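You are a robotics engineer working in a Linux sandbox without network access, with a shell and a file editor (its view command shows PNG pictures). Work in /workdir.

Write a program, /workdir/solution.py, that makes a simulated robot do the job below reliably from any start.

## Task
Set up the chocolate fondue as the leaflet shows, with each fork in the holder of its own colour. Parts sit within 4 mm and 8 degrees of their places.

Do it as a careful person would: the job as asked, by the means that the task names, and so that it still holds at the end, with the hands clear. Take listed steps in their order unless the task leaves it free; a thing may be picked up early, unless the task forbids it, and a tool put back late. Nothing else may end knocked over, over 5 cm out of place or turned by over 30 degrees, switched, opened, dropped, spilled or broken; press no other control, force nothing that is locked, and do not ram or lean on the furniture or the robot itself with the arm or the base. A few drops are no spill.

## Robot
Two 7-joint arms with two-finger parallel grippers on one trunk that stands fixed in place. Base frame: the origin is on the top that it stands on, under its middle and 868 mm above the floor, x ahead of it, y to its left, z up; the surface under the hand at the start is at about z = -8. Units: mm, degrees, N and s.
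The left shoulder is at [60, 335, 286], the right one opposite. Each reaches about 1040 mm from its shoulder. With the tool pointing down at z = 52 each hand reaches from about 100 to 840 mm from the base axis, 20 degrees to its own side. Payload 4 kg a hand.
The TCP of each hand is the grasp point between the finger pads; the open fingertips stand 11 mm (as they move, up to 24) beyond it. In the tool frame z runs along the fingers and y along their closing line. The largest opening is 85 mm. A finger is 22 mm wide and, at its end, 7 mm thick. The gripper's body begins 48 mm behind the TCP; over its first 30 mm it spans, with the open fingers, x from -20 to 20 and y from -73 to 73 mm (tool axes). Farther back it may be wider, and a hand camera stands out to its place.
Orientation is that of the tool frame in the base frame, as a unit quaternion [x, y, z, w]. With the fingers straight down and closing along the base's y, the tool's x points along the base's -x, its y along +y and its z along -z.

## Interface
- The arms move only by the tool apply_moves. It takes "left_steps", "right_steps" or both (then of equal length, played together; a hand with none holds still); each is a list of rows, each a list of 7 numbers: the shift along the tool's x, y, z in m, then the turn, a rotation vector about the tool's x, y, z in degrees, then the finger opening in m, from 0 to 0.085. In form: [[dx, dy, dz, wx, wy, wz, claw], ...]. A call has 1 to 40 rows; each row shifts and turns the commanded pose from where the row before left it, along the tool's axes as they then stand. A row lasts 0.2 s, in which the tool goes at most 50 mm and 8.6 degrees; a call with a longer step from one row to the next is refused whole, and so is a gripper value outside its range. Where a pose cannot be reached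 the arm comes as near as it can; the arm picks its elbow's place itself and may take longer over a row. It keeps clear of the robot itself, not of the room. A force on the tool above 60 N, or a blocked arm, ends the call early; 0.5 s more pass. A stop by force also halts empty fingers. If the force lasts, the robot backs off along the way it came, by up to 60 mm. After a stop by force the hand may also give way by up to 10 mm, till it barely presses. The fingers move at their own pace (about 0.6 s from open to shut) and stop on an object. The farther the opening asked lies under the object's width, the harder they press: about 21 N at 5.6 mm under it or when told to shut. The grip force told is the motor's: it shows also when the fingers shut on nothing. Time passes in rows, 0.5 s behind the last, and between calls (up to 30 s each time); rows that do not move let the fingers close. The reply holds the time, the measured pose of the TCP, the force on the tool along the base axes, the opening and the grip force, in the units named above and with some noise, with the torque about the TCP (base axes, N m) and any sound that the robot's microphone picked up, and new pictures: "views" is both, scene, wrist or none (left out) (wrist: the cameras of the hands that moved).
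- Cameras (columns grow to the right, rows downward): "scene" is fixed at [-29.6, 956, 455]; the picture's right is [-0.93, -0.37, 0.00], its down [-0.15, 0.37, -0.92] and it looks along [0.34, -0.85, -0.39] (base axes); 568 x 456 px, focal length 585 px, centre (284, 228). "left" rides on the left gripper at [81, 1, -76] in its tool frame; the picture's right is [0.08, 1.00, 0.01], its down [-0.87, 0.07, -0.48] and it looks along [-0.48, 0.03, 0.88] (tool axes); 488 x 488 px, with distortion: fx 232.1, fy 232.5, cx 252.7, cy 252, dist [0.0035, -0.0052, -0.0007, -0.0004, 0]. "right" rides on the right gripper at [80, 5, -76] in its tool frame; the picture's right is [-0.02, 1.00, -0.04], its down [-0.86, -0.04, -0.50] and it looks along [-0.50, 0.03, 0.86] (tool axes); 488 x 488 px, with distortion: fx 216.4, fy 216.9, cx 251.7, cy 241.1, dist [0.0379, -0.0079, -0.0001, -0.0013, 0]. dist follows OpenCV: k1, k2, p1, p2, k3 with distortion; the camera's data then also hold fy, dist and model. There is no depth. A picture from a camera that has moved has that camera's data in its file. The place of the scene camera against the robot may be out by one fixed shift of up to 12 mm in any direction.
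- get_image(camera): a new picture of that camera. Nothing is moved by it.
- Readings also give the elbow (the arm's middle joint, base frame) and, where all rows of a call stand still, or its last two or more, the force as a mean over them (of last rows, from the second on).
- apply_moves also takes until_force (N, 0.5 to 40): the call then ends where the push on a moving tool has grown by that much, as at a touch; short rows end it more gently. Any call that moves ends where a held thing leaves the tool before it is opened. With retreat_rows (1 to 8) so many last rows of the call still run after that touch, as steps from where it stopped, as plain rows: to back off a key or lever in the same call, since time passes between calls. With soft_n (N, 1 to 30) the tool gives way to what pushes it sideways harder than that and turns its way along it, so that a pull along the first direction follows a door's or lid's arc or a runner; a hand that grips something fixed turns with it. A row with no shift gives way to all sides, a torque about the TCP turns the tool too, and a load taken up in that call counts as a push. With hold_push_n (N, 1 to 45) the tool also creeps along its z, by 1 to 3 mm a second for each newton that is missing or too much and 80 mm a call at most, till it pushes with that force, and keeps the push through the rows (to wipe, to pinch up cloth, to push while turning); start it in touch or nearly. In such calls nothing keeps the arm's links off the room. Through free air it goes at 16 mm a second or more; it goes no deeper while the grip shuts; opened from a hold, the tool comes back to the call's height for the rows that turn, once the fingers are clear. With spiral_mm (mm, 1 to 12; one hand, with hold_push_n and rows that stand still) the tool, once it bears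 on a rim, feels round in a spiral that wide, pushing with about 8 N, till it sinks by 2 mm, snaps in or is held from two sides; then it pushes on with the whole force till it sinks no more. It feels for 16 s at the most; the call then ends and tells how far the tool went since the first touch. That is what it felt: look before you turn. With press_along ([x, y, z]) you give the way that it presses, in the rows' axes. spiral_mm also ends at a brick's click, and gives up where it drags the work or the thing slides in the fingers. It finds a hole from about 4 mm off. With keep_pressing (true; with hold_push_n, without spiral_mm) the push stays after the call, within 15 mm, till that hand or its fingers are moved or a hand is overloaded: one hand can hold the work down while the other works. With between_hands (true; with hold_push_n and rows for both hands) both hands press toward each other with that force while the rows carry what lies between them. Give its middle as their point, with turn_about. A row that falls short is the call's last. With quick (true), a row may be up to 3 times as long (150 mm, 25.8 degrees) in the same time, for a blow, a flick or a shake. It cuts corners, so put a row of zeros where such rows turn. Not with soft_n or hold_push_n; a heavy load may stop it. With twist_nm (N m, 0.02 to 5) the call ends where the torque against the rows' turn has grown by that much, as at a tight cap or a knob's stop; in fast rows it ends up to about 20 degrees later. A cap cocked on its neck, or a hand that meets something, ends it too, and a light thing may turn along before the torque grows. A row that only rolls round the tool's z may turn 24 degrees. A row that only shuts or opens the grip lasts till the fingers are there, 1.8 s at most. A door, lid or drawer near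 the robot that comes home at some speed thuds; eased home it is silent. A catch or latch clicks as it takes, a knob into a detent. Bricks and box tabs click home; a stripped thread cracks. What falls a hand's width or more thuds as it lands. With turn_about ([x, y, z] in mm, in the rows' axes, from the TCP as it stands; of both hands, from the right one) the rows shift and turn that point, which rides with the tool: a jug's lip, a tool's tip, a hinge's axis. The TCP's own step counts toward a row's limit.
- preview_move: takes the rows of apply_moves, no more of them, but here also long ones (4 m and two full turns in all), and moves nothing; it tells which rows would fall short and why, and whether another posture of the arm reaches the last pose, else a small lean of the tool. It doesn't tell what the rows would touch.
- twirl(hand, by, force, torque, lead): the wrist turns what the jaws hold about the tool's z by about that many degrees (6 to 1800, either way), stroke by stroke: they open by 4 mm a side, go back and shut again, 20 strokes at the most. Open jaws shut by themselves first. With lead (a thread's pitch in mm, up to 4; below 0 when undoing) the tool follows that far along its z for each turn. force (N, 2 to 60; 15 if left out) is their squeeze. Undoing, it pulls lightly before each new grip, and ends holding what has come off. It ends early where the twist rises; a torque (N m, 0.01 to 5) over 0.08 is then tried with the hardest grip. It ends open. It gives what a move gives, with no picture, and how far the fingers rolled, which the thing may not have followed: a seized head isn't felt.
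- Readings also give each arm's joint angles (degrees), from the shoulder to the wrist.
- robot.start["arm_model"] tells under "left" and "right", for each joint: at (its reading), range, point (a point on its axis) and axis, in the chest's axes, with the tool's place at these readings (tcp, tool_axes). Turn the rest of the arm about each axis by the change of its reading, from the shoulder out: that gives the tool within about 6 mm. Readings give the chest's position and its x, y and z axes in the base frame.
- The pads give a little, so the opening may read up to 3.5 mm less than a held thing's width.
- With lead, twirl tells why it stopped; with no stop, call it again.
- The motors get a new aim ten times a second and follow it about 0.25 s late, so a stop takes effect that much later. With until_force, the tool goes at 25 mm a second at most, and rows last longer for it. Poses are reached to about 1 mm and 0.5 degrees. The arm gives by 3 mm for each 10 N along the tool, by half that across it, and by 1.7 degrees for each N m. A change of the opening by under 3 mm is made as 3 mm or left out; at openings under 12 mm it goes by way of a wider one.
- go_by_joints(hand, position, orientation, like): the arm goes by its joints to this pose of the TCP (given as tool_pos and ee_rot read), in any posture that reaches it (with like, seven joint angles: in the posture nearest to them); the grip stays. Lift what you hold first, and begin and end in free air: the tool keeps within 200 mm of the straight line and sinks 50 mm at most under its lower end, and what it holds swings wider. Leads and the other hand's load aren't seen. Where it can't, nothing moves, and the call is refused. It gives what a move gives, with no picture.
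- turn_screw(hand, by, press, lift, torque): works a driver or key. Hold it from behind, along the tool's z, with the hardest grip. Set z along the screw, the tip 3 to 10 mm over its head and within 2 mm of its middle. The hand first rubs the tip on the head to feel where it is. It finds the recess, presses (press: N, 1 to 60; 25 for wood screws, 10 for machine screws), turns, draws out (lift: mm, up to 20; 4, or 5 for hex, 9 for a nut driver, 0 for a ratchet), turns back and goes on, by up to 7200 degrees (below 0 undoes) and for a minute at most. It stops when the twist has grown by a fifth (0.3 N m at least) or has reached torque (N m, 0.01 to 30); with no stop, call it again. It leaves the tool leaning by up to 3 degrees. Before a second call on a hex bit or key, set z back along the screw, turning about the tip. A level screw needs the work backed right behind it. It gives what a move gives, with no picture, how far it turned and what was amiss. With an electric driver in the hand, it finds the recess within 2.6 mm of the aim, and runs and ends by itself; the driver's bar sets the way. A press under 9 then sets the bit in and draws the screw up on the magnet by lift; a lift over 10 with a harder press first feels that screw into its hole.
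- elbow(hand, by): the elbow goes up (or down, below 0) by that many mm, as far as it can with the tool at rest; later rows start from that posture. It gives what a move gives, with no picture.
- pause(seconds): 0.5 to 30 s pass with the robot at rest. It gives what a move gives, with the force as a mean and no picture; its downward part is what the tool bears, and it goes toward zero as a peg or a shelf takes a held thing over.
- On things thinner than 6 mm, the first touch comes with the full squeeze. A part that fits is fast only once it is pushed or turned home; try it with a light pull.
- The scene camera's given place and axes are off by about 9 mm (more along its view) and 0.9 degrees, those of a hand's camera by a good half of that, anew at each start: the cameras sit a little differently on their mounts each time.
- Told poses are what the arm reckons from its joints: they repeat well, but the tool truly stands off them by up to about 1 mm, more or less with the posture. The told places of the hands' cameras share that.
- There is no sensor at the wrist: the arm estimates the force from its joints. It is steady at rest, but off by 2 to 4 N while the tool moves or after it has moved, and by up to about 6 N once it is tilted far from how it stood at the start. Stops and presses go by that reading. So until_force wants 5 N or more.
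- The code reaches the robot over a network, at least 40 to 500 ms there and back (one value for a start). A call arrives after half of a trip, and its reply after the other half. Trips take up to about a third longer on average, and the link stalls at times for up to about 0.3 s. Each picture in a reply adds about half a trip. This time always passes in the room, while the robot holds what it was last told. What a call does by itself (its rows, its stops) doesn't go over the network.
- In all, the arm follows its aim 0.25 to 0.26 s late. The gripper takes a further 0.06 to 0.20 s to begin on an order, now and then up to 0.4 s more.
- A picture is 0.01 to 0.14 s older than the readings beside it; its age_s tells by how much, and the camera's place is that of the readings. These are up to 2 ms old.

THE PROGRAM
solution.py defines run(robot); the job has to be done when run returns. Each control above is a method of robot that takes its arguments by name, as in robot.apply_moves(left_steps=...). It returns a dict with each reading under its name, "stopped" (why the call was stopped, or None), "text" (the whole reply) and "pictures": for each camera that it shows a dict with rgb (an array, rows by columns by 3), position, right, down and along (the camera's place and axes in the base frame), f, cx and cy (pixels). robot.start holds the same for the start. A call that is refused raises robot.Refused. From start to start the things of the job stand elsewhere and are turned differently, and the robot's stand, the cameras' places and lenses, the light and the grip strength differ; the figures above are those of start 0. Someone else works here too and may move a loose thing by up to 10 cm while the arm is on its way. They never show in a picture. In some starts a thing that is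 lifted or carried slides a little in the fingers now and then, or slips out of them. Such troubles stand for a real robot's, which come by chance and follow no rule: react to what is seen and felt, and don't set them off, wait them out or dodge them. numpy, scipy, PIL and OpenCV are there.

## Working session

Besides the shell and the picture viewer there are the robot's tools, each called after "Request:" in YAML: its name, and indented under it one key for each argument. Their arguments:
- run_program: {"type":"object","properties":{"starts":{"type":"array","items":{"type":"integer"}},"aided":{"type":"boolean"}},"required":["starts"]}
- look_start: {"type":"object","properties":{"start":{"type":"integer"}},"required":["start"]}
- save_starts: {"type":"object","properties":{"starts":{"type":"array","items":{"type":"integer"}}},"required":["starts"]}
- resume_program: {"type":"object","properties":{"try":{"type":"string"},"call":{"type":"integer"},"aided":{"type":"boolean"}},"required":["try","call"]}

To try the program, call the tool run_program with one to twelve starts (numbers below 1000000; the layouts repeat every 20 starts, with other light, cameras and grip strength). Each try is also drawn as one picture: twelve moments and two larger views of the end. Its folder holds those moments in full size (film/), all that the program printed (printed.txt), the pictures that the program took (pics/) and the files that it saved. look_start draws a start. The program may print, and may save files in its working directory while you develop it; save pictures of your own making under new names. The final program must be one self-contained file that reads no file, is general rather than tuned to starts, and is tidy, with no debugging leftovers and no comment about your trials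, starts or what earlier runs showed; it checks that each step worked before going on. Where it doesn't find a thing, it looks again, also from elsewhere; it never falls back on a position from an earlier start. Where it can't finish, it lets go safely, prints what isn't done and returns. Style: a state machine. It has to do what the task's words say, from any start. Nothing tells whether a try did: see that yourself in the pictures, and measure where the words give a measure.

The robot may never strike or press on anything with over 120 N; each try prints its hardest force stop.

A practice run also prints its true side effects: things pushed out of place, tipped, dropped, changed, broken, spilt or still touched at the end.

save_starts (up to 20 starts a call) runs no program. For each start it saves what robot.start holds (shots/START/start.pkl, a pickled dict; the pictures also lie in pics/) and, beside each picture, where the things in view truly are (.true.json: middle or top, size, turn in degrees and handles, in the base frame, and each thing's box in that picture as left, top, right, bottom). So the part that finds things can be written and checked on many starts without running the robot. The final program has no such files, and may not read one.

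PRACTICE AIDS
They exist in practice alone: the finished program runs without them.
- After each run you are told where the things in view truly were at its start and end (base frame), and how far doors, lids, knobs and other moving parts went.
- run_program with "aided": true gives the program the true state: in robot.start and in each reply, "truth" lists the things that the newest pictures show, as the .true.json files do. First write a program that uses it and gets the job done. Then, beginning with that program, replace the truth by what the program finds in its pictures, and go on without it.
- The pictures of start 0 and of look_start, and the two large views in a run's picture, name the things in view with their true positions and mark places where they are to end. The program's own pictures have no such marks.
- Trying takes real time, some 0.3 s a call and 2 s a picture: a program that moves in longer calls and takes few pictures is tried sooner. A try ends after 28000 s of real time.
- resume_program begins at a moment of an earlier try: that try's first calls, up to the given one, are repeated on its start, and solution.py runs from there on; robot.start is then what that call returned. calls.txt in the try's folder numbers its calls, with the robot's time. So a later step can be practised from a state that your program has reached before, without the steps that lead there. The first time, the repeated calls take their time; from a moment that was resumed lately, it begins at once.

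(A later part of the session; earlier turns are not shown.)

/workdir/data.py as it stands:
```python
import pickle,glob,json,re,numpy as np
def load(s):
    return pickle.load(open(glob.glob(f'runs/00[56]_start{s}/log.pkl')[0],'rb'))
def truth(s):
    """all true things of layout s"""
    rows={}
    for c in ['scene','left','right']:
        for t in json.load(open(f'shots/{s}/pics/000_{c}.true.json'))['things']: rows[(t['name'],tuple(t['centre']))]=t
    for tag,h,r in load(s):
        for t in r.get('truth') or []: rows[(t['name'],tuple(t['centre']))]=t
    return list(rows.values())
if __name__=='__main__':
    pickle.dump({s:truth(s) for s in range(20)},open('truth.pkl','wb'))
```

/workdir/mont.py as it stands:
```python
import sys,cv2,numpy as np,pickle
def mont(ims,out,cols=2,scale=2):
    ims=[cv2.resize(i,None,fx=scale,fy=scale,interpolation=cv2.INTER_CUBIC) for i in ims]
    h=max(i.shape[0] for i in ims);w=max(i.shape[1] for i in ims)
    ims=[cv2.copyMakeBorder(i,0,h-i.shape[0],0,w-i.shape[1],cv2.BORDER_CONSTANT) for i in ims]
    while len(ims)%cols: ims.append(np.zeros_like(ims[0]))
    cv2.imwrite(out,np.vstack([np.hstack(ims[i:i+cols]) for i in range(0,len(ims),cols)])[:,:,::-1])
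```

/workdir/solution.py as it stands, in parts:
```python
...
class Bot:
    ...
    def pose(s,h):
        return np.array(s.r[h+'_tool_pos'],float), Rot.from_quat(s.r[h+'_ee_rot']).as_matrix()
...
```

View /workdir/v/a.png

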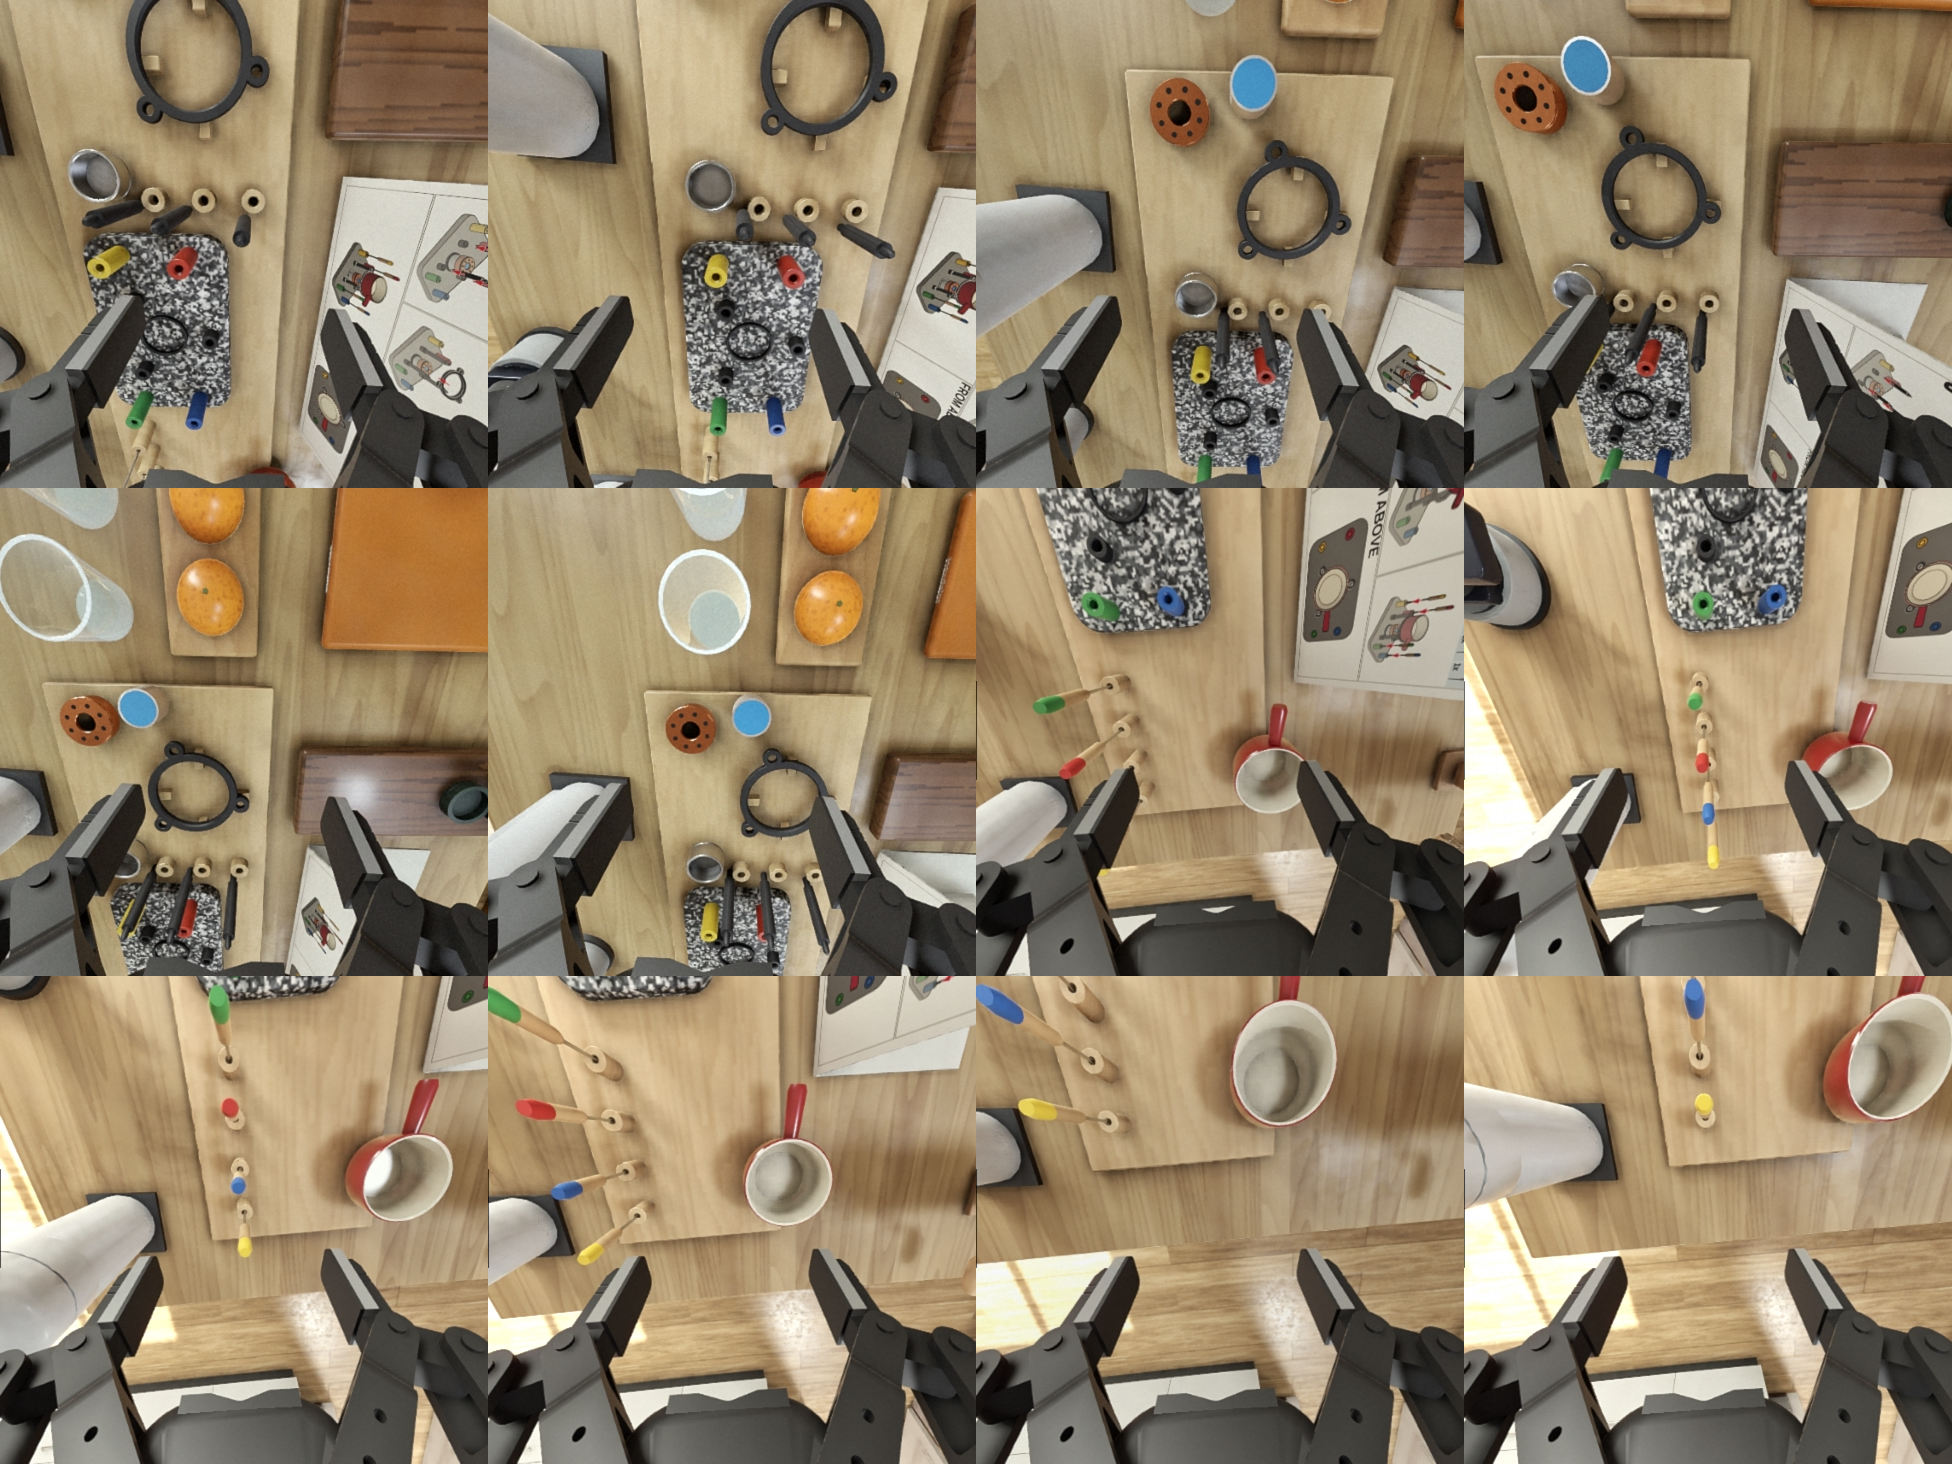

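```bash
cd /workdir && sed -n '/^def run/,$p' runs/005_start0/solution.py; python3 - <<'E'
import pickle,pprint
d=pickle.load(open('/workdir/shots/0/start.pkl','rb'))
print([k for k in d]); 
print(d['arm_model']['left'])
print({k:v for k,v in d['pictures']['left'].items() if k!='rgb'})
from data import load
L=load(0); print([(t,h) for t,h,r in L]); print({k:v for k,v in L[3][2].items() if k not in('pictures','truth')})
E
```

```text
def run(robot):
    b=Bot(robot)
    b.log.append(('start','both',robot.start))
    def cam(h,c,yaw,tilt,tag):
        b.go(h,np.array(c,float)-frame(yaw,tilt)@CAMOFF,(yaw,tilt),views='wrist',tag=tag,still=2,quiet=True)
    b.go('right',[380,-330,330],(-70,0))
    b.go('left',[360,300,300],(-110,0))
    cam('left',[290,60,380],-110,-15,'first')
    T={t['name']:t for t in b.r['truth']}
    c=np.array(T['granite base']['centre'] if 'granite base' in T else [290,35,0.]); c[2]=25
    def look(h,d,yaw,tilt,tag):
        R=frame(yaw,tilt); a=np.radians(15)
        cam(h,c-d*(R@np.array([-np.sin(a),0,np.cos(a)])),yaw,tilt,tag)
    for d,yaw,tilt in [(250,-95,-10),(200,-95,25),(215,-140,-22),(200,-185,10),(230,-230,-20),(200,-275,25)]:
        look('left',d,yaw,tilt,'cal')
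    print(b.r['left_joint angles'],b.r['left_elbow'])
    b.go('left',[320,c[1]+80,220],(-100,0))
    b.r=robot.elbow(hand='left',by=150); print(b.r['left_joint angles'],b.r['left_elbow'],b.r['left_tool_pos'])
    for x,y in [(380,210),(250,210),(250,340),(380,340),(380,470),(250,470)]:
        cam('left',[x,c[1]+y,280],-90,-10,'zone')
    b.go('left',[380,430,330],(-70,0))
    b.go('right',[350,-50,260],(0,0))
    for d,yaw,tilt in [(250,5,-10),(200,5,25),(215,-40,-22),(200,-85,10),(230,-130,-20),(200,-175,25)]:
        look('right',d,yaw,tilt,'cal')
    print(b.r['right_joint angles'],b.r['right_elbow'])
    b.go('right',[320,c[1]-80,260],(-90,0))
    b.r=robot.elbow(hand='right',by=150); print(b.r['right_joint angles'],b.r['right_elbow'],b.r['right_tool_pos'])
    for x,y in [(380,-160),(250,-160),(250,-280),(380,-280),(380,-400),(250,-400)]:
        cam('right',[x,c[1]+y,330],-90,-10,'zone')
    print(b.r['right_joint angles'])
    b.save()
['stopped', 'text', 't', 'left_tool_pos', 'left_ee_rot', 'left_contact_force', 'left_moment', 'left_finger_gap', 'left_gripper_force', 'left_joint angles', 'left_elbow', 'right_tool_pos', 'right_ee_rot', 'right_contact_force', 'right_moment', 'right_finger_gap', 'right_gripper_force', 'right_joint angles', 'right_elbow', 'chest position', 'chest axes', 'pictures', 'arm_model']
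{'at': [4.67, 11.94, 33.0, 87.12, -6.55, 82.75, -151.47], 'range': [[-175.0, 175.0], [-126.0, 126.0], [-175.0, 175.0], [2.0, 145.0], [-175.0, 175.0], [-117.0, 117.0], [-175.0, 175.0]], 'point': [[60.0, 330.0, -128.3], [60.4, 335.4, 0.0], [104.3, 338.2, 205.9], [150.7, 329.0, 411.0], [335.3, 422.3, 384.4], [427.7, 472.4, 371.2], [428.1, 472.4, 203.8]], 'axis': [[0.0, 0.0, -1.0], [0.0814, 0.9967, 0.0], [0.2062, -0.0168, 0.9784], [-0.4628, 0.8793, 0.1127], [0.8714, 0.4746, -0.1241], [-0.4783, 0.8782, -0.0005], [0.0022, 0.0006, -1.0]], 'slides': [False, False, False, False, False, False, False], 'tcp': [428.4, 472.5, 61.7], 'tool_axes': [[-1.0, -0.0008, -0.0022], [-0.0008, 1.0, 0.0006], [0.0022, 0.0006, -1.0]]}
{'position': array([348.7, 473.6, 423.4]), 'right': array([-0.0787,  0.9969, -0.0083]), 'down': array([0.8725, 0.0729, 0.4831]), 'along': array([ 0.4822,  0.0308, -0.8756]), 'f': 232.1, 'cx': 252.7, 'cy': 252.0, 'fy': 232.5, 'dist': array([ 0.0035, -0.0052, -0.0007, -0.0004,  0.    ]), 'model': 'radial', 'age_s': 0.098}
[('start', 'both'), ('first', 'left'), ('cal', 'left'), ('cal', 'left'), ('cal', 'left'), ('cal', 'left'), ('cal', 'left'), ('cal', 'left'), ('zone', 'left'), ('zone', 'left'), ('zone', 'left'), ('zone', 'left'), ('zone', 'left'), ('zone', 'left'), ('cal', 'right'), ('cal', 'right'), ('cal', 'right'), ('cal', 'right'), ('cal', 'right'), ('cal', 'right'), ('zone', 'right'), ('zone', 'right'), ('zone', 'right'), ('zone', 'right'), ('zone', 'right'), ('zone', 'right')]
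{'stopped': None, 'text': "t: 13.5\nleft_tool_pos: [285.4, 98.6, 142.5]\nleft_ee_rot: [0.719, 0.66, -0.161, 0.145]\nleft_contact_force: [0.4, -2.2, 0.4]\nleft_mean force: [0.48, -2.15, 0.15]\nleft_moment: [0.48, 0.05, 0.14]\nleft_finger_gap: 85.2\nleft_gripper_force: 0.1\nleft_joint angles: [-10.3, 18.6, -40.3, 135.0, -28.9, 23.7, -86.7]\nleft_elbow: [186.8, 360.0, 686.0]\nright_tool_pos: [379.5, -329.9, 329.6]\nright_ee_rot: [0.572, 0.82, 0.0, 0.002]\nright_contact_force: [-0.6, 0.8, 0.9]\nright_mean force: [-0.66, 0.81, 0.75]\nright_moment: [-0.2, -0.06, 0.02]\nright_finger_gap: 85.2\nright_gripper_force: 0.0\nright_joint angles: [22.5, 1.0, 23.2, 101.4, -0.3, 77.5, 110.9]\nright_elbow: [72.0, -332.0, 706.0]\nleft joints allow a turn about the tool's z of: [360.0, -110.0]\nchest position: [0.0, 0.1, 285.8]\nchest axes: [[1.0, 0.0, 0.0], [0.0, 1.0, 0.0], [0.0, 0.0, 1.0]]", 't': 13.5, 'left_tool_pos': [285.4, 98.6, 142.5], 'left_ee_rot': [0.719, 0.66, -0.161, 0.145], 'left_contact_force': [0.4, -2.2, 0.4], 'left_mean force': [0.48, -2.15, 0.15], 'left_moment': [0.48, 0.05, 0.14], 'left_finger_gap': 85.2, 'left_gripper_force': 0.1, 'left_joint angles': [-10.3, 18.6, -40.3, 135.0, -28.9, 23.7, -86.7], 'left_elbow': [186.8, 360.0, 686.0], 'right_tool_pos': [379.5, -329.9, 329.6], 'right_ee_rot': [0.572, 0.82, 0.0, 0.002], 'right_contact_force': [-0.6, 0.8, 0.9], 'right_mean force': [-0.66, 0.81, 0.75], 'right_moment': [-0.2, -0.06, 0.02], 'right_finger_gap': 85.2, 'right_gripper_force': 0.0, 'right_joint angles': [22.5, 1.0, 23.2, 101.4, -0.3, 77.5, 110.9], 'right_elbow': [72.0, -332.0, 706.0], "left joints allow a turn about the tool's z of": [360.0, -110.0], 'chest position': [0.0, 0.1, 285.8], 'chest axes': [[1.0, 0.0, 0.0], [0.0, 1.0, 0.0], [0.0, 0.0, 1.0]]}
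```

```bash
mkdir -p /workdir/src && cd /workdir
cat > build.sh <<'E'
#!/bin/bash
cd /workdir
python3 - "$@" <<'P'
import glob,sys
s="\n\n".join(open(f).read().strip("\n")+"\n" for f in sorted(glob.glob('src/[0-9]*.py')))
open('core.py','w').write(s)
for f in sys.argv[1:]: s+="\n\n"+open(f).read()
open('solution.py','w').write(s); compile(s,'solution.py','exec')
P
E
chmod +x build.sh
cat > src/10_head.py <<'E'
"""Sets up the chocolate fondue as its leaflet shows.

Order: burner cup, fuel tub, flame ring, three legs, pot ring, pot, four forks.
All positions come from the hand cameras, which are first calibrated on the
speckles of the granite base.  A state machine then takes each part through
find, grasp, carry, seat, release and verify.  Units: mm, degrees, N.
"""
from dataclasses import dataclass, field, replace

import cv2
import numpy as np
from scipy.optimize import least_squares
from scipy.spatial.transform import Rotation
E
cat > src/20_geom.py <<'E'
# ---------------------------------------------------------------- geometry

UP = np.array([0.0, 0.0, 1.0])
DOWN = np.diag([-1.0, 1.0, -1.0])


def turn(vector):
    """Rotation matrix of a rotation vector in degrees."""
    return cv2.Rodrigues(np.radians(np.asarray(vector, float)))[0]


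def spin(yaw):
    return turn([0, 0, yaw])


def rotvec(R):
    return Rotation.from_matrix(R).as_rotvec(degrees=True)


def frame(yaw, tilt=0.0, roll=0.0):
    """Tool axes: fingers down, turned by yaw; a negative tilt raises the camera."""
    return spin(yaw) @ turn([0, -tilt, 0]) @ turn([roll, 0, 0]) @ DOWN


def angles(R, near=0.0):
    """Inverse of frame(), with the yaw unwrapped toward `near`."""
    M = R @ DOWN
    yaw = np.degrees(np.arctan2(M[1, 0], M[0, 0]))
    return np.array([near + wrap(yaw - near), np.degrees(np.arcsin(M[2, 0])),
                     np.degrees(np.arctan2(M[2, 1], M[2, 2]))])


def wrap(angle, period=360.0):
    return (angle + period / 2) % period - period / 2


def norm(v):
    return np.linalg.norm(v, axis=-1)


def unit(v):
    return v / np.maximum(norm(v), 1e-9)[..., None]


def polar(radius, angle, z=0.0):
    a = np.radians(angle)
    return np.stack(np.broadcast_arrays(radius * np.cos(a), radius * np.sin(a), z), -1)


def around(count):
    return np.arange(count) * 360.0 / count


@dataclass
class Pose:
    p: np.ndarray
    R: np.ndarray = field(default_factory=lambda: np.eye(3))

    def __call__(self, points):
        return np.asarray(points, float) @ self.R.T + self.p

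    def __matmul__(self, other):
        return Pose(self(other.p), self.R @ other.R)

    def inverse(self):
        return Pose(-self.R.T @ self.p, self.R.T)

    def moved(self, shift):
        return Pose(self.p + shift, self.R)

    def nudged(self, x):
        """Shifted by x[:3] and turned about its origin by x[3:], in outer axes."""
        return Pose(self.p + x[:3], turn(x[3:]) @ self.R)

    @property
    def axis(self):
        return self.R[:, 2]

    @property
    def lean(self):
        return np.degrees(np.arccos(np.clip(self.R[2, 2], -1, 1)))

    @property
    def yaw(self):
        return np.degrees(np.arctan2(self.R[1, 0] - self.R[0, 1], self.R[0, 0] + self.R[1, 1]))


def grid(pose, half_x, half_y, step):
    """Points on the xy plane of a pose, laid out as a picture."""
    x, y = np.meshgrid(np.arange(-half_x, half_x + 1e-6, step), np.arange(-half_y, half_y + 1e-6, step))
    return pose(np.stack([x, y, 0 * x], -1))


# ---------------------------------------------------------------- the hand

CAMERA_IN_TOOL = np.array([80.0, 0.0, -76.0])
PAD_HALF_WIDTH = 11.0


def tip_reach(gap):
    """How far the fingertips stand beyond the TCP at this opening."""
    return 11 + 57 * (np.sqrt(1 - ((gap / 2 - 6) / 57) ** 2) - 0.768)


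def finger_boxes(gap):
    """Boxes (low corner, high corner) around the fingers and their links, in tool axes."""
    g, t = gap / 2, tip_reach(gap)
    one_side = [((-11, g, t - 38), (11, g + 8, t)),
                ((-13.5, g + 1, t - 44), (13.5, g + 17, t - 29)),
                ((-13.5, g + 1, t - 60), (13.5, g + 32, t - 40)),
                ((-20, min(g + 4, 14), -95), (20, max(g + 31, 64), t - 57))]
    other_side = [((a[0], -b[1], a[2]), (b[0], -a[1], b[2])) for a, b in one_side]
    return one_side + other_side


BODY_BOXES = [((-20, -20, -95), (20, 20, -48)),
              ((-38, -38, -140), (38, 38, -68)),
              ((-60, -20, -120), (-38, 20, -85)),
              ((66, -16, -125), (100, 20, -70)),
              ((-48, -48, -330), (82, 48, -138))]


def box_points(box, step):
    """Points on the surface of a box."""
    axes = [np.linspace(a, b, int(np.ceil((b - a) / step)) + 1) for a, b in zip(*box)]
    points = np.stack(np.meshgrid(*axes), -1).reshape(-1, 3)
    return points[((points == box[0]) | (points == box[1])).any(1)]
E
cat > src/30_view.py <<'E'
# ---------------------------------------------------------------- pictures

class View:
    """A picture of a hand camera, with its lens and its place."""

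    def __init__(self, picture, tool, gap):
        self.rgb = np.asarray(picture["rgb"], np.float32)
        self.tool, self.gap = tool, gap
        axes = np.array([picture["right"], picture["down"], picture["along"]]).T
        self.told = Pose(np.array(picture["position"], float), Rotation.from_matrix(axes).as_matrix())
        self.focal = np.array([picture["f"], picture.get("fy", picture["f"])])
        self.centre = np.array([picture["cx"], picture["cy"]]) - 0.5
        self.dist = np.array(picture.get("dist", np.zeros(5)), float)
        self.size = np.array(self.rgb.shape[1::-1])
        self.adjust(np.zeros(6), np.ones(3))

    def mount(self, correction):
        self.pose = self.told @ Pose(correction[:3], turn(correction[3:]))

    def adjust(self, correction, white):
        """Applies the camera's calibration: its true mounting and its white balance."""
        self.mount(correction)
        self.colour = self.rgb * np.float32(white)
        self.grey = self.colour.mean(2)
        self.clear = 1 - self.cover([self.tool(box_points(b, 15)) for b in finger_boxes(self.gap) + BODY_BOXES[:2]], 4)

    def cover(self, bodies, margin):
        """Mask of the pixels behind some convex bodies, each given by its points."""
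        mask = np.zeros(self.rgb.shape[:2], np.uint8)
        for points in bodies:
            local = (points - self.pose.p) @ self.pose.R
            points = points[local[:, 2] > 0.35 * norm(local[:, :2])]
            if len(points) > 2:
                cv2.fillConvexPoly(mask, cv2.convexHull(np.round(self.project(points)).astype(np.int32)), 1)
        return cv2.dilate(mask, np.ones((2 * margin + 1,) * 2, np.uint8)).astype(np.float32)

    def distort(self, x, y):
        k1, k2, p1, p2, k3 = self.dist
        r2 = np.minimum(x * x + y * y, 3.0)
        gain = 1 + r2 * (k1 + r2 * (k2 + r2 * k3))
        return np.stack([x * gain + 2 * p1 * x * y + p2 * (r2 + 2 * x * x),
                         y * gain + p1 * (r2 + 2 * y * y) + 2 * p2 * x * y], -1)

    def project(self, points):
        local = (points - self.pose.p) @ self.pose.R
        depth = np.maximum(local[..., 2], 0.1 * norm(local) + 1e-6)
        return self.distort(local[..., 0] / depth, local[..., 1] / depth) * self.focal + self.centre

    def rays(self, pixels):
        """Lines of sight through pixels, in camera axes."""
        seen = (pixels - self.centre) / self.focal
        ideal = seen.copy()
        for _ in range(6):
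            ideal += seen - self.distort(ideal[..., 0], ideal[..., 1])
        return np.concatenate([ideal, np.ones(ideal.shape[:-1] + (1,))], -1)

    def on_level(self, rays, z):
        d = rays @ self.pose.R.T
        return self.pose.p + d * ((z - self.pose.p[2]) / d[..., 2])[..., None]

    def sample(self, image, points):
        return lookup(image, self.project(points))


def lookup(image, pixels):
    """Values of an image at an array of pixel positions; zero outside it."""
    flat = np.float32(pixels).reshape(-1, 2)
    padded = np.zeros((len(flat) // 1024 + 1, 1024, 2), np.float32)
    padded.reshape(-1, 2)[:len(flat)] = flat
    values = cv2.remap(image, padded, None, cv2.INTER_LINEAR)
    return values.reshape((-1,) + image.shape[2:])[:len(flat)].reshape(pixels.shape[:-1] + image.shape[2:])


def blur(image, sigma):
    return cv2.GaussianBlur(image, (0, 0), sigma)


def ramp(value, low, high):
    return np.clip((value - low) / (high - low), 0, 1)
E
cat > off.py <<'E'
"""offline helpers"""
from core import *
import pickle
from data import load
from mont import mont
TRUTH=pickle.load(open('truth.pkl','rb'))
def mkview(r,h): return View(r['pictures'][h],Pose(np.array(r[h+'_tool_pos'],float),Rotation.from_quat(r[h+'_ee_rot']).as_matrix()),r[h+'_finger_gap'])
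def views(s,h,tags): return [mkview(r,h) for t,c,r in load(s) if c==h and t in tags]
def tr(s,name): return [t for t in TRUTH[s%20] if name in t['name']]
def u8(a): return np.clip(a,0,255).astype(np.uint8)
E
./build.sh; python3 - <<'E'
from off import *
ims=[]
for s in (0,3,8,15):
    for h in('left','right'):
        v=views(s,h,['cal'])[0]; im=u8(v.rgb).copy(); cs,_=cv2.findContours(u8(v.clear),cv2.RETR_LIST,cv2.CHAIN_APPROX_NONE); cv2.drawContours(im,cs,-1,(255,0,0)); ims.append(im)
mont(ims,'v/a.png',4,1)
E
```

```text
(no output)
```

View /workdir/v/a.png

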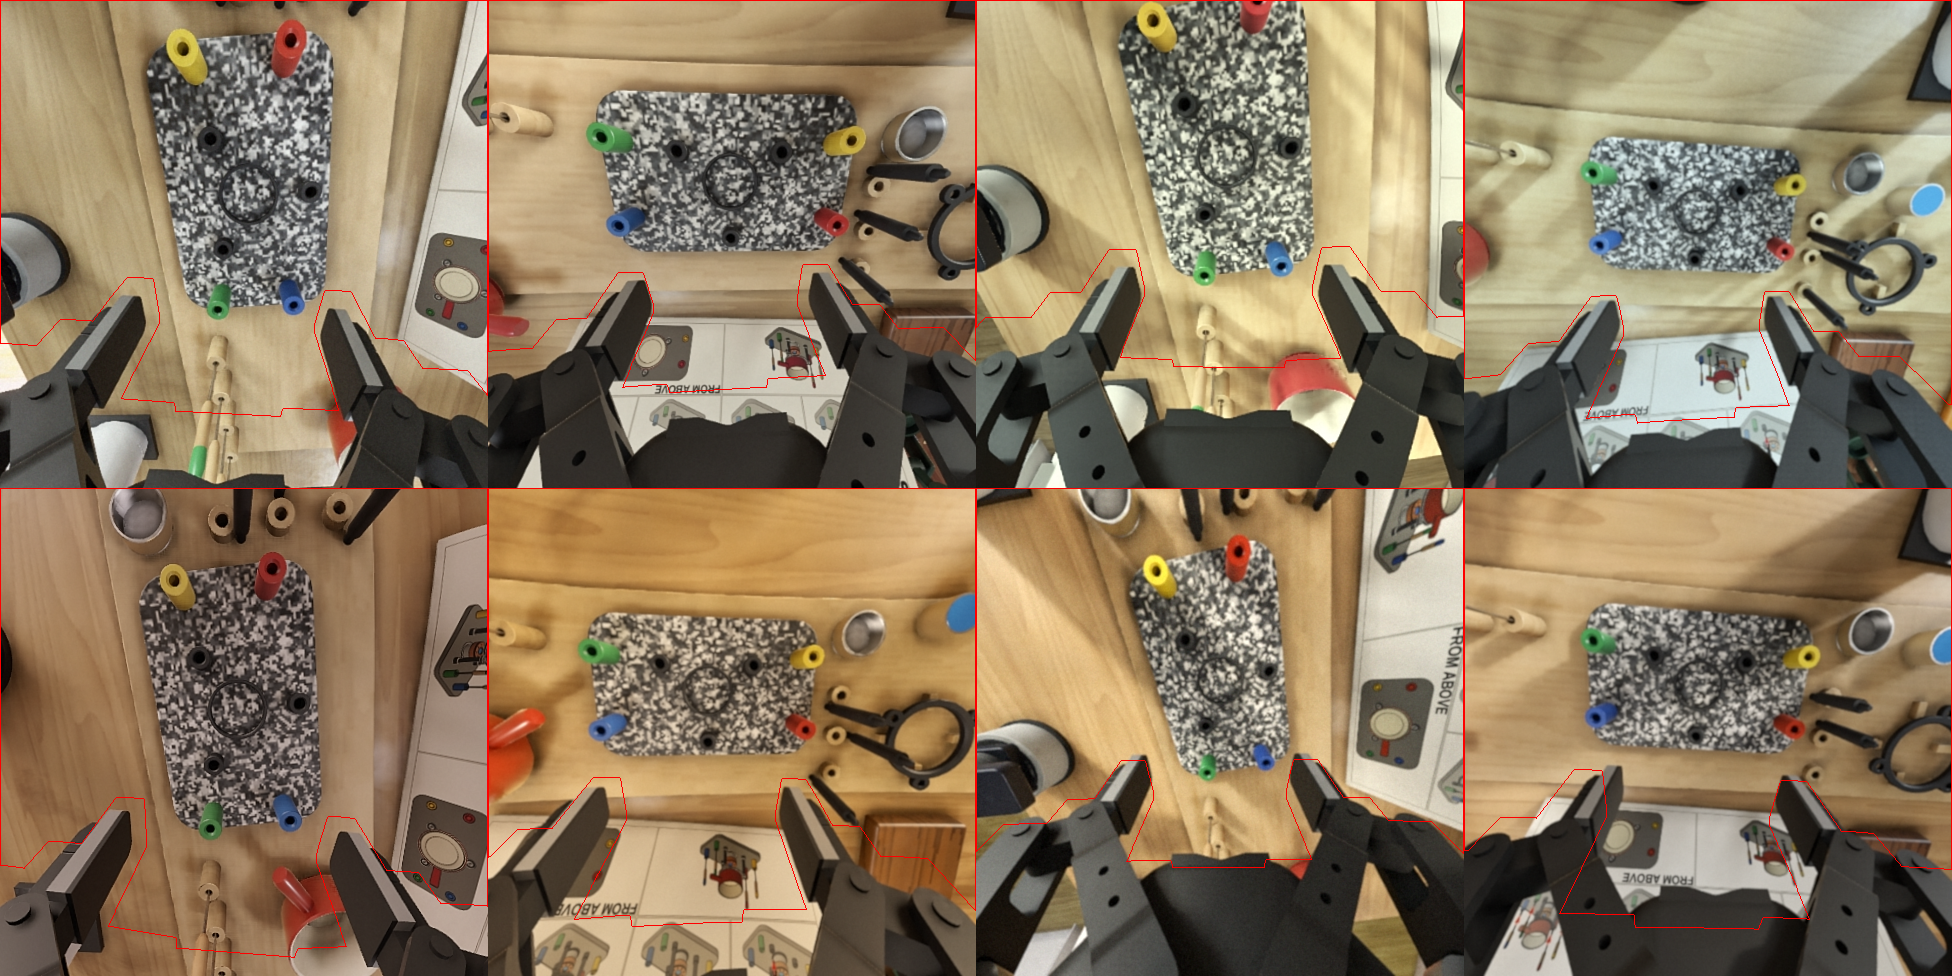

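```bash
cd /workdir && cat > src/45_calib.py <<'E'
# ---------------------------------------------------------------- the granite as a calibration target

def find_granite(view, level):
    """Rough pose of the speckled slab in one picture, or None."""
    step = 1.5
    points = grid(Pose(np.array([*view.pose.p[:2], level])), 330, 330, step)
    seen = view.sample(view.clear, points) > 0.99
    shade = np.log(view.sample(view.grey, points) + 12)
    detail = blur(shade, 0.8) - blur(shade, 2.5)
    speckle = np.minimum(*[blur(np.abs(np.gradient(detail, axis=a)), 3) for a in (0, 1)])
    speckle = speckle * cv2.erode(np.uint8(seen), np.ones((15, 15), np.uint8))
    speckle = ramp(speckle / np.quantile(speckle, 0.96), 0.25, 0.6)[::2, ::2].astype(np.float32)
    best, found = 0.6, None
    for yaw in np.arange(-180, 0, 3.0):
        local = np.abs(grid(Pose(np.zeros(3), spin(-yaw)), 180, 180, 2 * step)[..., :2])
        inside = (local < SLAB_HALF).all(-1)
        border = (local < SLAB_HALF + 18).all(-1) & ~inside
        score = cv2.filter2D(speckle, -1, np.float32(inside / inside.sum() - border / border.sum()))
        at = np.unravel_index(score.argmax(), score.shape)
        if score[at] > best:
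            best, found = score[at], Pose(points[::2, ::2][at], spin(yaw))
    return found


def match_patches(reference, image, spots, half, search):
    """Where the patches of `reference` round the spots lie in `image`; NaN where unsure."""
    found = np.full((len(spots), 2), np.nan)
    for k, (x, y) in enumerate(spots):
        patch = reference[y - half:y + half + 1, x - half:x + half + 1]
        if patch.min() <= 0 or patch.std() < 0.15 * patch.mean():
            continue
        x0, y0 = max(x - half - search, 0), max(y - half - search, 0)
        score = cv2.matchTemplate(image[y0:y + half + search + 1, x0:x + half + search + 1], patch,
                                  cv2.TM_CCOEFF_NORMED)
        _, best, _, (i, j) = cv2.minMaxLoc(score)
        if best > 0.7 and 0 < i < score.shape[1] - 1 and 0 < j < score.shape[0] - 1:
            found[k] = x0 + half + i + peak(*score[j, i - 1:i + 2]), y0 + half + j + peak(*score[j - 1:j + 2, i])
    return found


def peak(before, top, after):
    """Offset of a parabola's top from the middle one of three samples."""
    return 0.5 * (before - after) / np.minimum(before - 2 * top + after, -1e-6)


class SlabPicture:
    """The slab's top as seen from straight above, on a fixed grid."""
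    STEP, HALF = 0.7, 12

    def __init__(self, pose):
        self.pose = pose
        self.points = grid(pose, *(SLAB_HALF + 22), self.STEP)
        rim = int(36 / self.STEP)
        rows, columns = self.points.shape[:2]
        self.spots = np.array([(x, y) for x in range(rim, columns - rim, 20) for y in range(rim, rows - rim, 20)])

    def of(self, view):
        return view.sample(view.grey, self.points) * (view.sample(view.clear, self.points) > 0.99)

    def place(self, spots):
        return self.points[0, 0] + self.STEP * spots @ self.pose.R[:, :2].T

    def track(self, reference, view, search):
        """Pixels of the view that show the reference's spots."""
        return view.project(self.place(match_patches(reference, self.of(view), self.spots, self.HALF, search)))


def calibrate(views, slab):
    """Finds the camera's true mounting and the slab's height, so that all views agree on the speckles.

    Returns (mounting, each view's own small correction, height), or None if too little was matched.
    """
    mounting, own, level = np.zeros(6), np.zeros((len(views), 6)), slab.p[2]
    for search in (30, 6, 3):
        sheet = SlabPicture(Pose(np.array([*slab.p[:2], level]), slab.R))
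        reference = sheet.of(views[0])
        pixels = [views[0].project(sheet.place(sheet.spots))] + [sheet.track(reference, v, search) for v in views[1:]]
        rays = np.array([v.rays(p) for v, p in zip(views, pixels)])
        rays = rays[:, np.isfinite(rays[..., 0]).sum(0) >= 3]
        seen = np.isfinite(rays[..., 0])
        if (seen.sum(1) >= 15).sum() < 4:
            return None
        rays = np.nan_to_num(rays, nan=1.0)
        slack = OWN_ERROR * (1e-3 if search > 6 else 1)

        def misfit(x):
            for view, extra in zip(views, x[7:].reshape(-1, 6)):
                view.mount(x[:6] + extra * slack)
            hits = np.array([v.on_level(r, x[6])[:, :2] for v, r in zip(views, rays)])
            mean = (hits * seen[..., None]).sum(0) / seen.sum(0)[:, None]
            return np.concatenate([soften((hits - mean)[seen].ravel() / 0.25), x[:3] / 5, x[3:6] / 0.6, x[7:]])

        x = least_squares(misfit, np.concatenate([mounting, [level], (own / slack).ravel()]), max_nfev=15).x
        mounting, level, own = x[:6], x[6], x[7:].reshape(-1, 6) * slack
        if np.median(np.abs(misfit(x))) > 2:
            return None
    return mounting, own, level


def soften(residual):
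    """Makes large residuals count less than their square."""
    return residual / (1 + (residual / 2) ** 2) ** 0.25


def white_balance(views, slab):
    """Gains that make the granite grey."""
    points = grid(slab, 85, 65, 2.0)
    mean = sum((v.sample(v.rgb, points) * v.sample(v.clear, points)[..., None]).sum((0, 1)) for v in views)
    return mean.mean() / mean
E
cat > src/35_kit.py <<'E'
SLAB_HALF = np.array([130.0, 82.0])
OWN_ERROR = np.array([0.35, 0.35, 0.35, 0.06, 0.06, 0.06])
E
./build.sh; cat > t1.py <<'E'
from off import *
import time
out={}
for s in range(20):
    t=time.time()
    g=find_granite(views(s,'left',['first'])[0],23.)
    T=tr(s,'granite')[0]
    o=[s,(g.p[:2]-T['centre'][:2]).round(),round(g.yaw-T['yaw']),round(time.time()-t,1)]
    for h in('left','right'):
        V=views(s,h,['cal']); t=time.time(); m,own,z=calibrate(V,g); sl=Pose(np.array([*g.p[:2],z]),g.R); w=white_balance(V,sl)
        out[s,h]=(m,own,sl,w); o+=[m.round(1),round(z-T['foot_top_z'][0]-18.2*T['size'][0]/267,1),w.round(2),round(time.time()-t,1)]
    print(*o)
pickle.dump(out,open('cal.pkl','wb'))
E
python3 t1.py
```

```text
0 [-2. -0.] 0 0.3 [ 1.9 -3.9  6.  -0.4 -0.2  0.1] -0.6 [1.   0.99 1.01] 0.9 [-2.   0.4  3.6  0.4 -0.4 -0.1] -0.2 [0.98 0.99 1.03] 1.0
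1 [-2.  1.] 1 0.3 [-1.6  2.8 -0.3  0.3  0.5 -0. ] 0.4 [1.03 1.03 0.94] 1.1 [-2.2 -4.8  6.4  0.1  0.3  0.1] 0.1 [1.04 0.98 0.98] 1.0
2 [ -2. -14.] -1 0.3 [-0.5 -6.6 -5.3  0.3 -0.2 -0.1] 0.5 [1. 1. 1.] 1.2 [ 1.7 -3.4 -3.   0.  -0.1  0.3] -0.1 [1.   0.97 1.03] 0.9
3 [ 1. -4.] 1 0.3 [ 1.1 -5.4 -0.6 -0.4 -0.5  0.2] 0.6 [0.98 0.96 1.07] 1.1 [ 0.8  0.8  0.2 -0.2 -0.4 -0.1] 0.3 [1.06 0.98 0.97] 0.9
4 [1. 2.] 1 0.3 [-2.   0.4  2.7  0.5 -0.5 -0. ] -1.6 [0.95 1.06 0.99] 1.0 [-2.4 -1.5 10.   0.   0.2 -0.3] -0.8 [1.02 0.97 1.02] 0.9
5 [ 0. -4.] 0 0.3 [ 0.2 -3.3  3.8 -0.3 -0.4  0. ] 0.3 [1.   0.97 1.04] 1.0 [-1.6  2.8  7.5  0.3  0.2  0. ] -0.1 [1.04 0.98 0.99] 1.0
6 [-2. -7.] -1 0.3 [-3.  -7.2  0.6 -0.4  0.3  0.1] -0.6 [0.93 1.06 1.03] 1.0 [ 1.  -3.7  0.   0.5  0.2  0.1] -0.5 [0.95 1.03 1.02] 0.9
7 [-6. -2.] 0 0.3 [2.  1.6 7.2 0.9 0.6 0.5] -0.5 [0.99 0.98 1.03] 0.9 [-1.3 -1.8 18.6 -0.1 -0.5  0.1] -0.2 [1.02 0.96 1.02] 1.0
8 [-1. -1.] -1 0.3 [-0.   1.6  9.7  0.2  0.2 -0.2] -0.0 [0.92 1.02 1.07] 1.0 [0.9 2.5 6.4 0.3 0.6 0.3] 0.2 [0.89 0.99 1.16] 1.0
9 [-6. 10.] 0 0.3 [ 4.4 -1.1  5.2 -0.2  0.2 -0.4] -0.2 [1.   0.97 1.03] 0.9 [-0.8 -4.7 -9.4  0.  -0.2  0.1] -0.6 [1.04 1.02 0.95] 1.0
10 [-4. -4.] 1 0.3 [ 2.7 -1.7 -1.2  0.4 -0.   0.1] -0.4 [0.99 1.04 0.98] 1.0 [ 5.  -1.4  5.8  0.   0.1  0.3] -0.3 [1.   1.03 0.97] 1.0
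11 [-7.  5.] 0 0.3 [ 1.9 -2.9 -1.9 -0.7  0.9  0.1] 0.1 [0.93 1.03 1.05] 1.0 [ 1.  -6.3 10.5  0.5  0.3 -0.3] 0.3 [0.95 1.04 1.01] 0.9
12 [-3. -9.] -1 0.3 [-0.3 -4.7 -3.9 -0.1  0.2  0.1] -0.4 [0.99 1.   1.01] 1.0 [ 0.3 -0.6  1.6  0.   0.4  0.1] -0.6 [0.95 1.01 1.05] 1.0
13 [1. 3.] -2 0.3 [-2.   0.3 -0.1 -0.3 -0.1  0.2] -0.8 [0.91 0.97 1.14] 0.9 [ 1.4  2.6  4.3 -0.3  0.5 -0.5] 0.0 [0.97 1.02 1.01] 1.0
14 [  3. -12.] -1 0.3 [-6.9 -4.4 -0.5  0.5 -0.1 -0.7] -0.4 [1.05 1.01 0.95] 1.1 [-1.1 -0.9 -7.6 -0.   0.2 -0.2] 1.0 [1.01 0.97 1.02] 0.9
15 [3. 1.] 1 0.3 [-0.3  5.6 -1.6 -0.1 -0.2  0.3] 1.1 [0.95 0.98 1.07] 1.0 [ -5.4   2.9 -11.5   0.3   0.    0.1] -0.1 [0.96 0.99 1.04] 0.9
16 [-8. -2.] 0 0.3 [-0.5 -1.6  1.   0.3  0.7  0.5] -0.6 [1.02 1.   0.98] 1.0 [-1.  -2.4 -0.1  0.2  0.1 -0.2] -0.2 [0.89 1.03 1.1 ] 0.9
17 [ 3. -5.] 1 0.3 [-4.1  0.7 -7.  -0.1  0.1  0.6] -0.2 [0.95 1.04 1.01] 1.0 [-1.   4.   6.1  0.2  0.1 -0.3] -0.5 [0.99 1.03 0.98] 0.9
18 [ 5. -0.] 0 0.3 [-4.  -3.3 10.8 -0.2 -0.3 -0.2] 0.1 [0.92 0.99 1.1 ] 1.0 [-1.4 -2.5  6.5  0.3 -0.3 -0.1] 0.3 [0.95 1.02 1.04] 0.9
19 [ 4. -4.] 0 0.3 [-6.  -1.5 -5.4 -0.4  0.  -0.1] 0.4 [0.96 1.02 1.02] 1.0 [-3.3 -1.9  9.4  0.  -0.1  0.3] 0.1 [1.   0.99 1.01] 0.9
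```

```bash
cd /workdir && cat >> off.py <<'E'
import os
CAL=pickle.load(open('cal.pkl','rb')) if os.path.exists('cal.pkl') else {}
def cviews(s,h,tags):
    m,own,sl,w=CAL[s,h]; V=views(s,h,tags)
    for i,v in enumerate(V): v.adjust(m+(own[i] if tags==['cal'] else 0),w)
    return V
def potc(t): return np.array(t['centre'],float)-polar(28.5*t['size'][1]/106,t['yaw'])
E
cat > t2.py <<'E'
from off import *
import collections
S=collections.defaultdict(list)
def add(name,V,P,s):
    for v in V:
        if v.sample(v.clear,P).min()<1: continue
        ref=np.median(v.grey[v.clear>0])
        c=v.sample(v.colour,P); 
        for q in c: S[name].append([*q,ref,s])
for s in range(20):
    L=cviews(s,'left',['zone']); R=cviews(s,'right',['zone']); k=tr(s,'granite')[0]['size'][0]/267; zb=tr(s,'granite')[0]['foot_top_z'][0]
    def top(t,dz=0): return np.array([*t['centre'][:2],t['foot_top_z'][1]+dz])
    t=tr(s,'fuel')[0]
    if t['tilt']<3: add('tub',L,top(t)+polar(10,around(6)),s)
    t=tr(s,'flame')[0]; add('flame',L,top(t)+polar(13.5*k,around(6)),s); add('flame',L,top(t)+polar(25*k,around(6)),s)
    t=tr(s,'cup')[0]; add('cupin',L,top(t)+polar(12,around(6)),s); add('cuprim',L,top(t)+polar(23.7*k,around(6)),s)
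    for t in tr(s,'leg'): add('leg',L,top(t,-25)+np.outer([0,-10,-20],UP),s)
    t=tr(s,'pot ring')[0]; 
    g=tr(s,'granite')[0]; B=Pose(np.array([*g['centre'][:2],zb]),spin(g['yaw']))
    add('wood',L,B(np.c_[np.linspace(-400,-150,8),np.full(8,135),np.zeros(8)]),s); add('wood',R,B(np.c_[np.linspace(400,150,8),np.full(8,-95),np.zeros(8)]),s)
    for c in('red','green','blue','yellow'):
        t=tr(s,c+' dip')[0]
        if t['tilt']<2: add('f'+c,R,top(t,-8)[None],s)
    for c,x,y in(('red',-1,1),('green',1,-1),('blue',1,1),('yellow',-1,-1)):
        for h in('left','right'): add('h'+c,cviews(s,h,['cal'])[:2],B(np.array([x*110.2,y*39.4,57])*k+polar(8.5*k,around(3))),s)
    t=tr(s,'chocolate pot')[0]
    if t['tilt']<3:
        c=potc(t); c[2]=t['foot_top_z'][1]; add('potin',R,c+polar(25,around(6)),s); add('handle',R,c+polar(np.array([75,85,95])*k,t['yaw'],-10),s)
pickle.dump(dict(S),open('col.pkl','wb'))
im=np.full((900,1800,3),255,np.uint8)
cols=dict(tub=(0,200,255),flame=(200,90,0),cupin=(150,150,150),cuprim=(200,150,255),leg=(0,0,0),wood=(220,190,130),fred=(255,0,0),fgreen=(0,200,0),fblue=(0,0,255),fyellow=(220,220,0),hred=(255,120,120),hgreen=(100,255,100),hblue=(120,120,255),hyellow=(160,160,0),potin=(0,150,150),handle=(150,0,80))
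for n,a in S.items():
    a=np.array(a); hsv=cv2.cvtColor(np.float32(a[None,:,:3]/255),cv2.COLOR_RGB2HSV)[0]; hue=wrap(hsv[:,0]-120)+120
    q=lambda x,d=2: np.percentile(x,[3,15,50,85,97]).round(d)
    print(n.ljust(8),len(a),'hue',q(hue,0),'sat',q(hsv[:,1]),'rel',q(a[:,:3].mean(1)/a[:,3]))
    for h_,s_,r_ in zip(hue,hsv[:,1],a[:,:3].mean(1)/a[:,3]): cv2.circle(im,(int((h_+60)*5),int(899-s_*899)),2,cols[n],-1)
cv2.imwrite('v/a.png',im[...,::-1])
E
python3 t2.py
```

```text
tub      480 hue [201. 203. 207. 209. 210.] sat [0.57 0.6  0.66 0.72 0.76] rel [0.79 0.88 0.99 1.07 1.15]
flame    1098 hue [16. 19. 22. 25. 28.] sat [0.47 0.59 0.68 0.76 0.82] rel [0.4  0.47 0.59 0.78 1.02]
cupin    546 hue [-22.  18.  31.  76. 257.] sat [0.01 0.03 0.08 0.16 0.24] rel [0.24 0.35 0.62 0.89 1.24]
cuprim   528 hue [  3.  25.  33.  41. 207.] sat [0.01 0.04 0.12 0.23 0.35] rel [0.52 0.7  0.9  1.13 1.43]
leg      666 hue [-27.   7.  29. 226. 271.] sat [0.02 0.04 0.09 0.18 0.3 ] rel [0.13 0.2  0.29 0.4  0.5 ]
wood     976 hue [30. 34. 37. 41. 44.] sat [0.21 0.25 0.3  0.37 0.43] rel [0.8  1.02 1.17 1.31 1.41]
fred     80 hue [-8. -1.  3.  7. 10.] sat [0.62 0.68 0.72 0.78 0.82] rel [0.51 0.59 0.68 0.77 0.84]
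fgreen   74 hue [113. 117. 123. 130. 133.] sat [0.36 0.46 0.5  0.54 0.56] rel [0.4  0.51 0.7  0.82 1.  ]
fblue    97 hue [211. 215. 217. 220. 222.] sat [0.55 0.61 0.66 0.68 0.71] rel [0.54 0.67 0.79 0.9  1.07]
fyellow  99 hue [45. 48. 52. 55. 57.] sat [0.51 0.59 0.66 0.72 0.76] rel [0.85 1.   1.12 1.24 1.4 ]
hred     225 hue [-7. -2.  4.  9. 15.] sat [0.49 0.56 0.68 0.76 0.82] rel [0.56 0.62 0.72 0.83 0.96]
hgreen   240 hue [ 81. 106. 121. 129. 134.] sat [0.25 0.33 0.42 0.47 0.52] rel [0.64 0.74 0.81 0.99 1.14]
hblue    240 hue [213. 217. 220. 224. 233.] sat [0.11 0.26 0.44 0.57 0.63] rel [0.75 0.83 0.95 1.18 1.3 ]
hyellow  231 hue [43. 46. 49. 53. 57.] sat [0.46 0.56 0.64 0.72 0.78] rel [0.83 0.93 1.1  1.23 1.34]
potin    600 hue [34. 38. 43. 49. 57.] sat [0.06 0.08 0.18 0.27 0.33] rel [0.53 0.69 0.97 1.29 1.42]
handle   309 hue [-7. -2.  4. 10. 12.] sat [0.2  0.33 0.61 0.7  0.76] rel [0.55 0.61 0.68 1.06 1.4 ]
```

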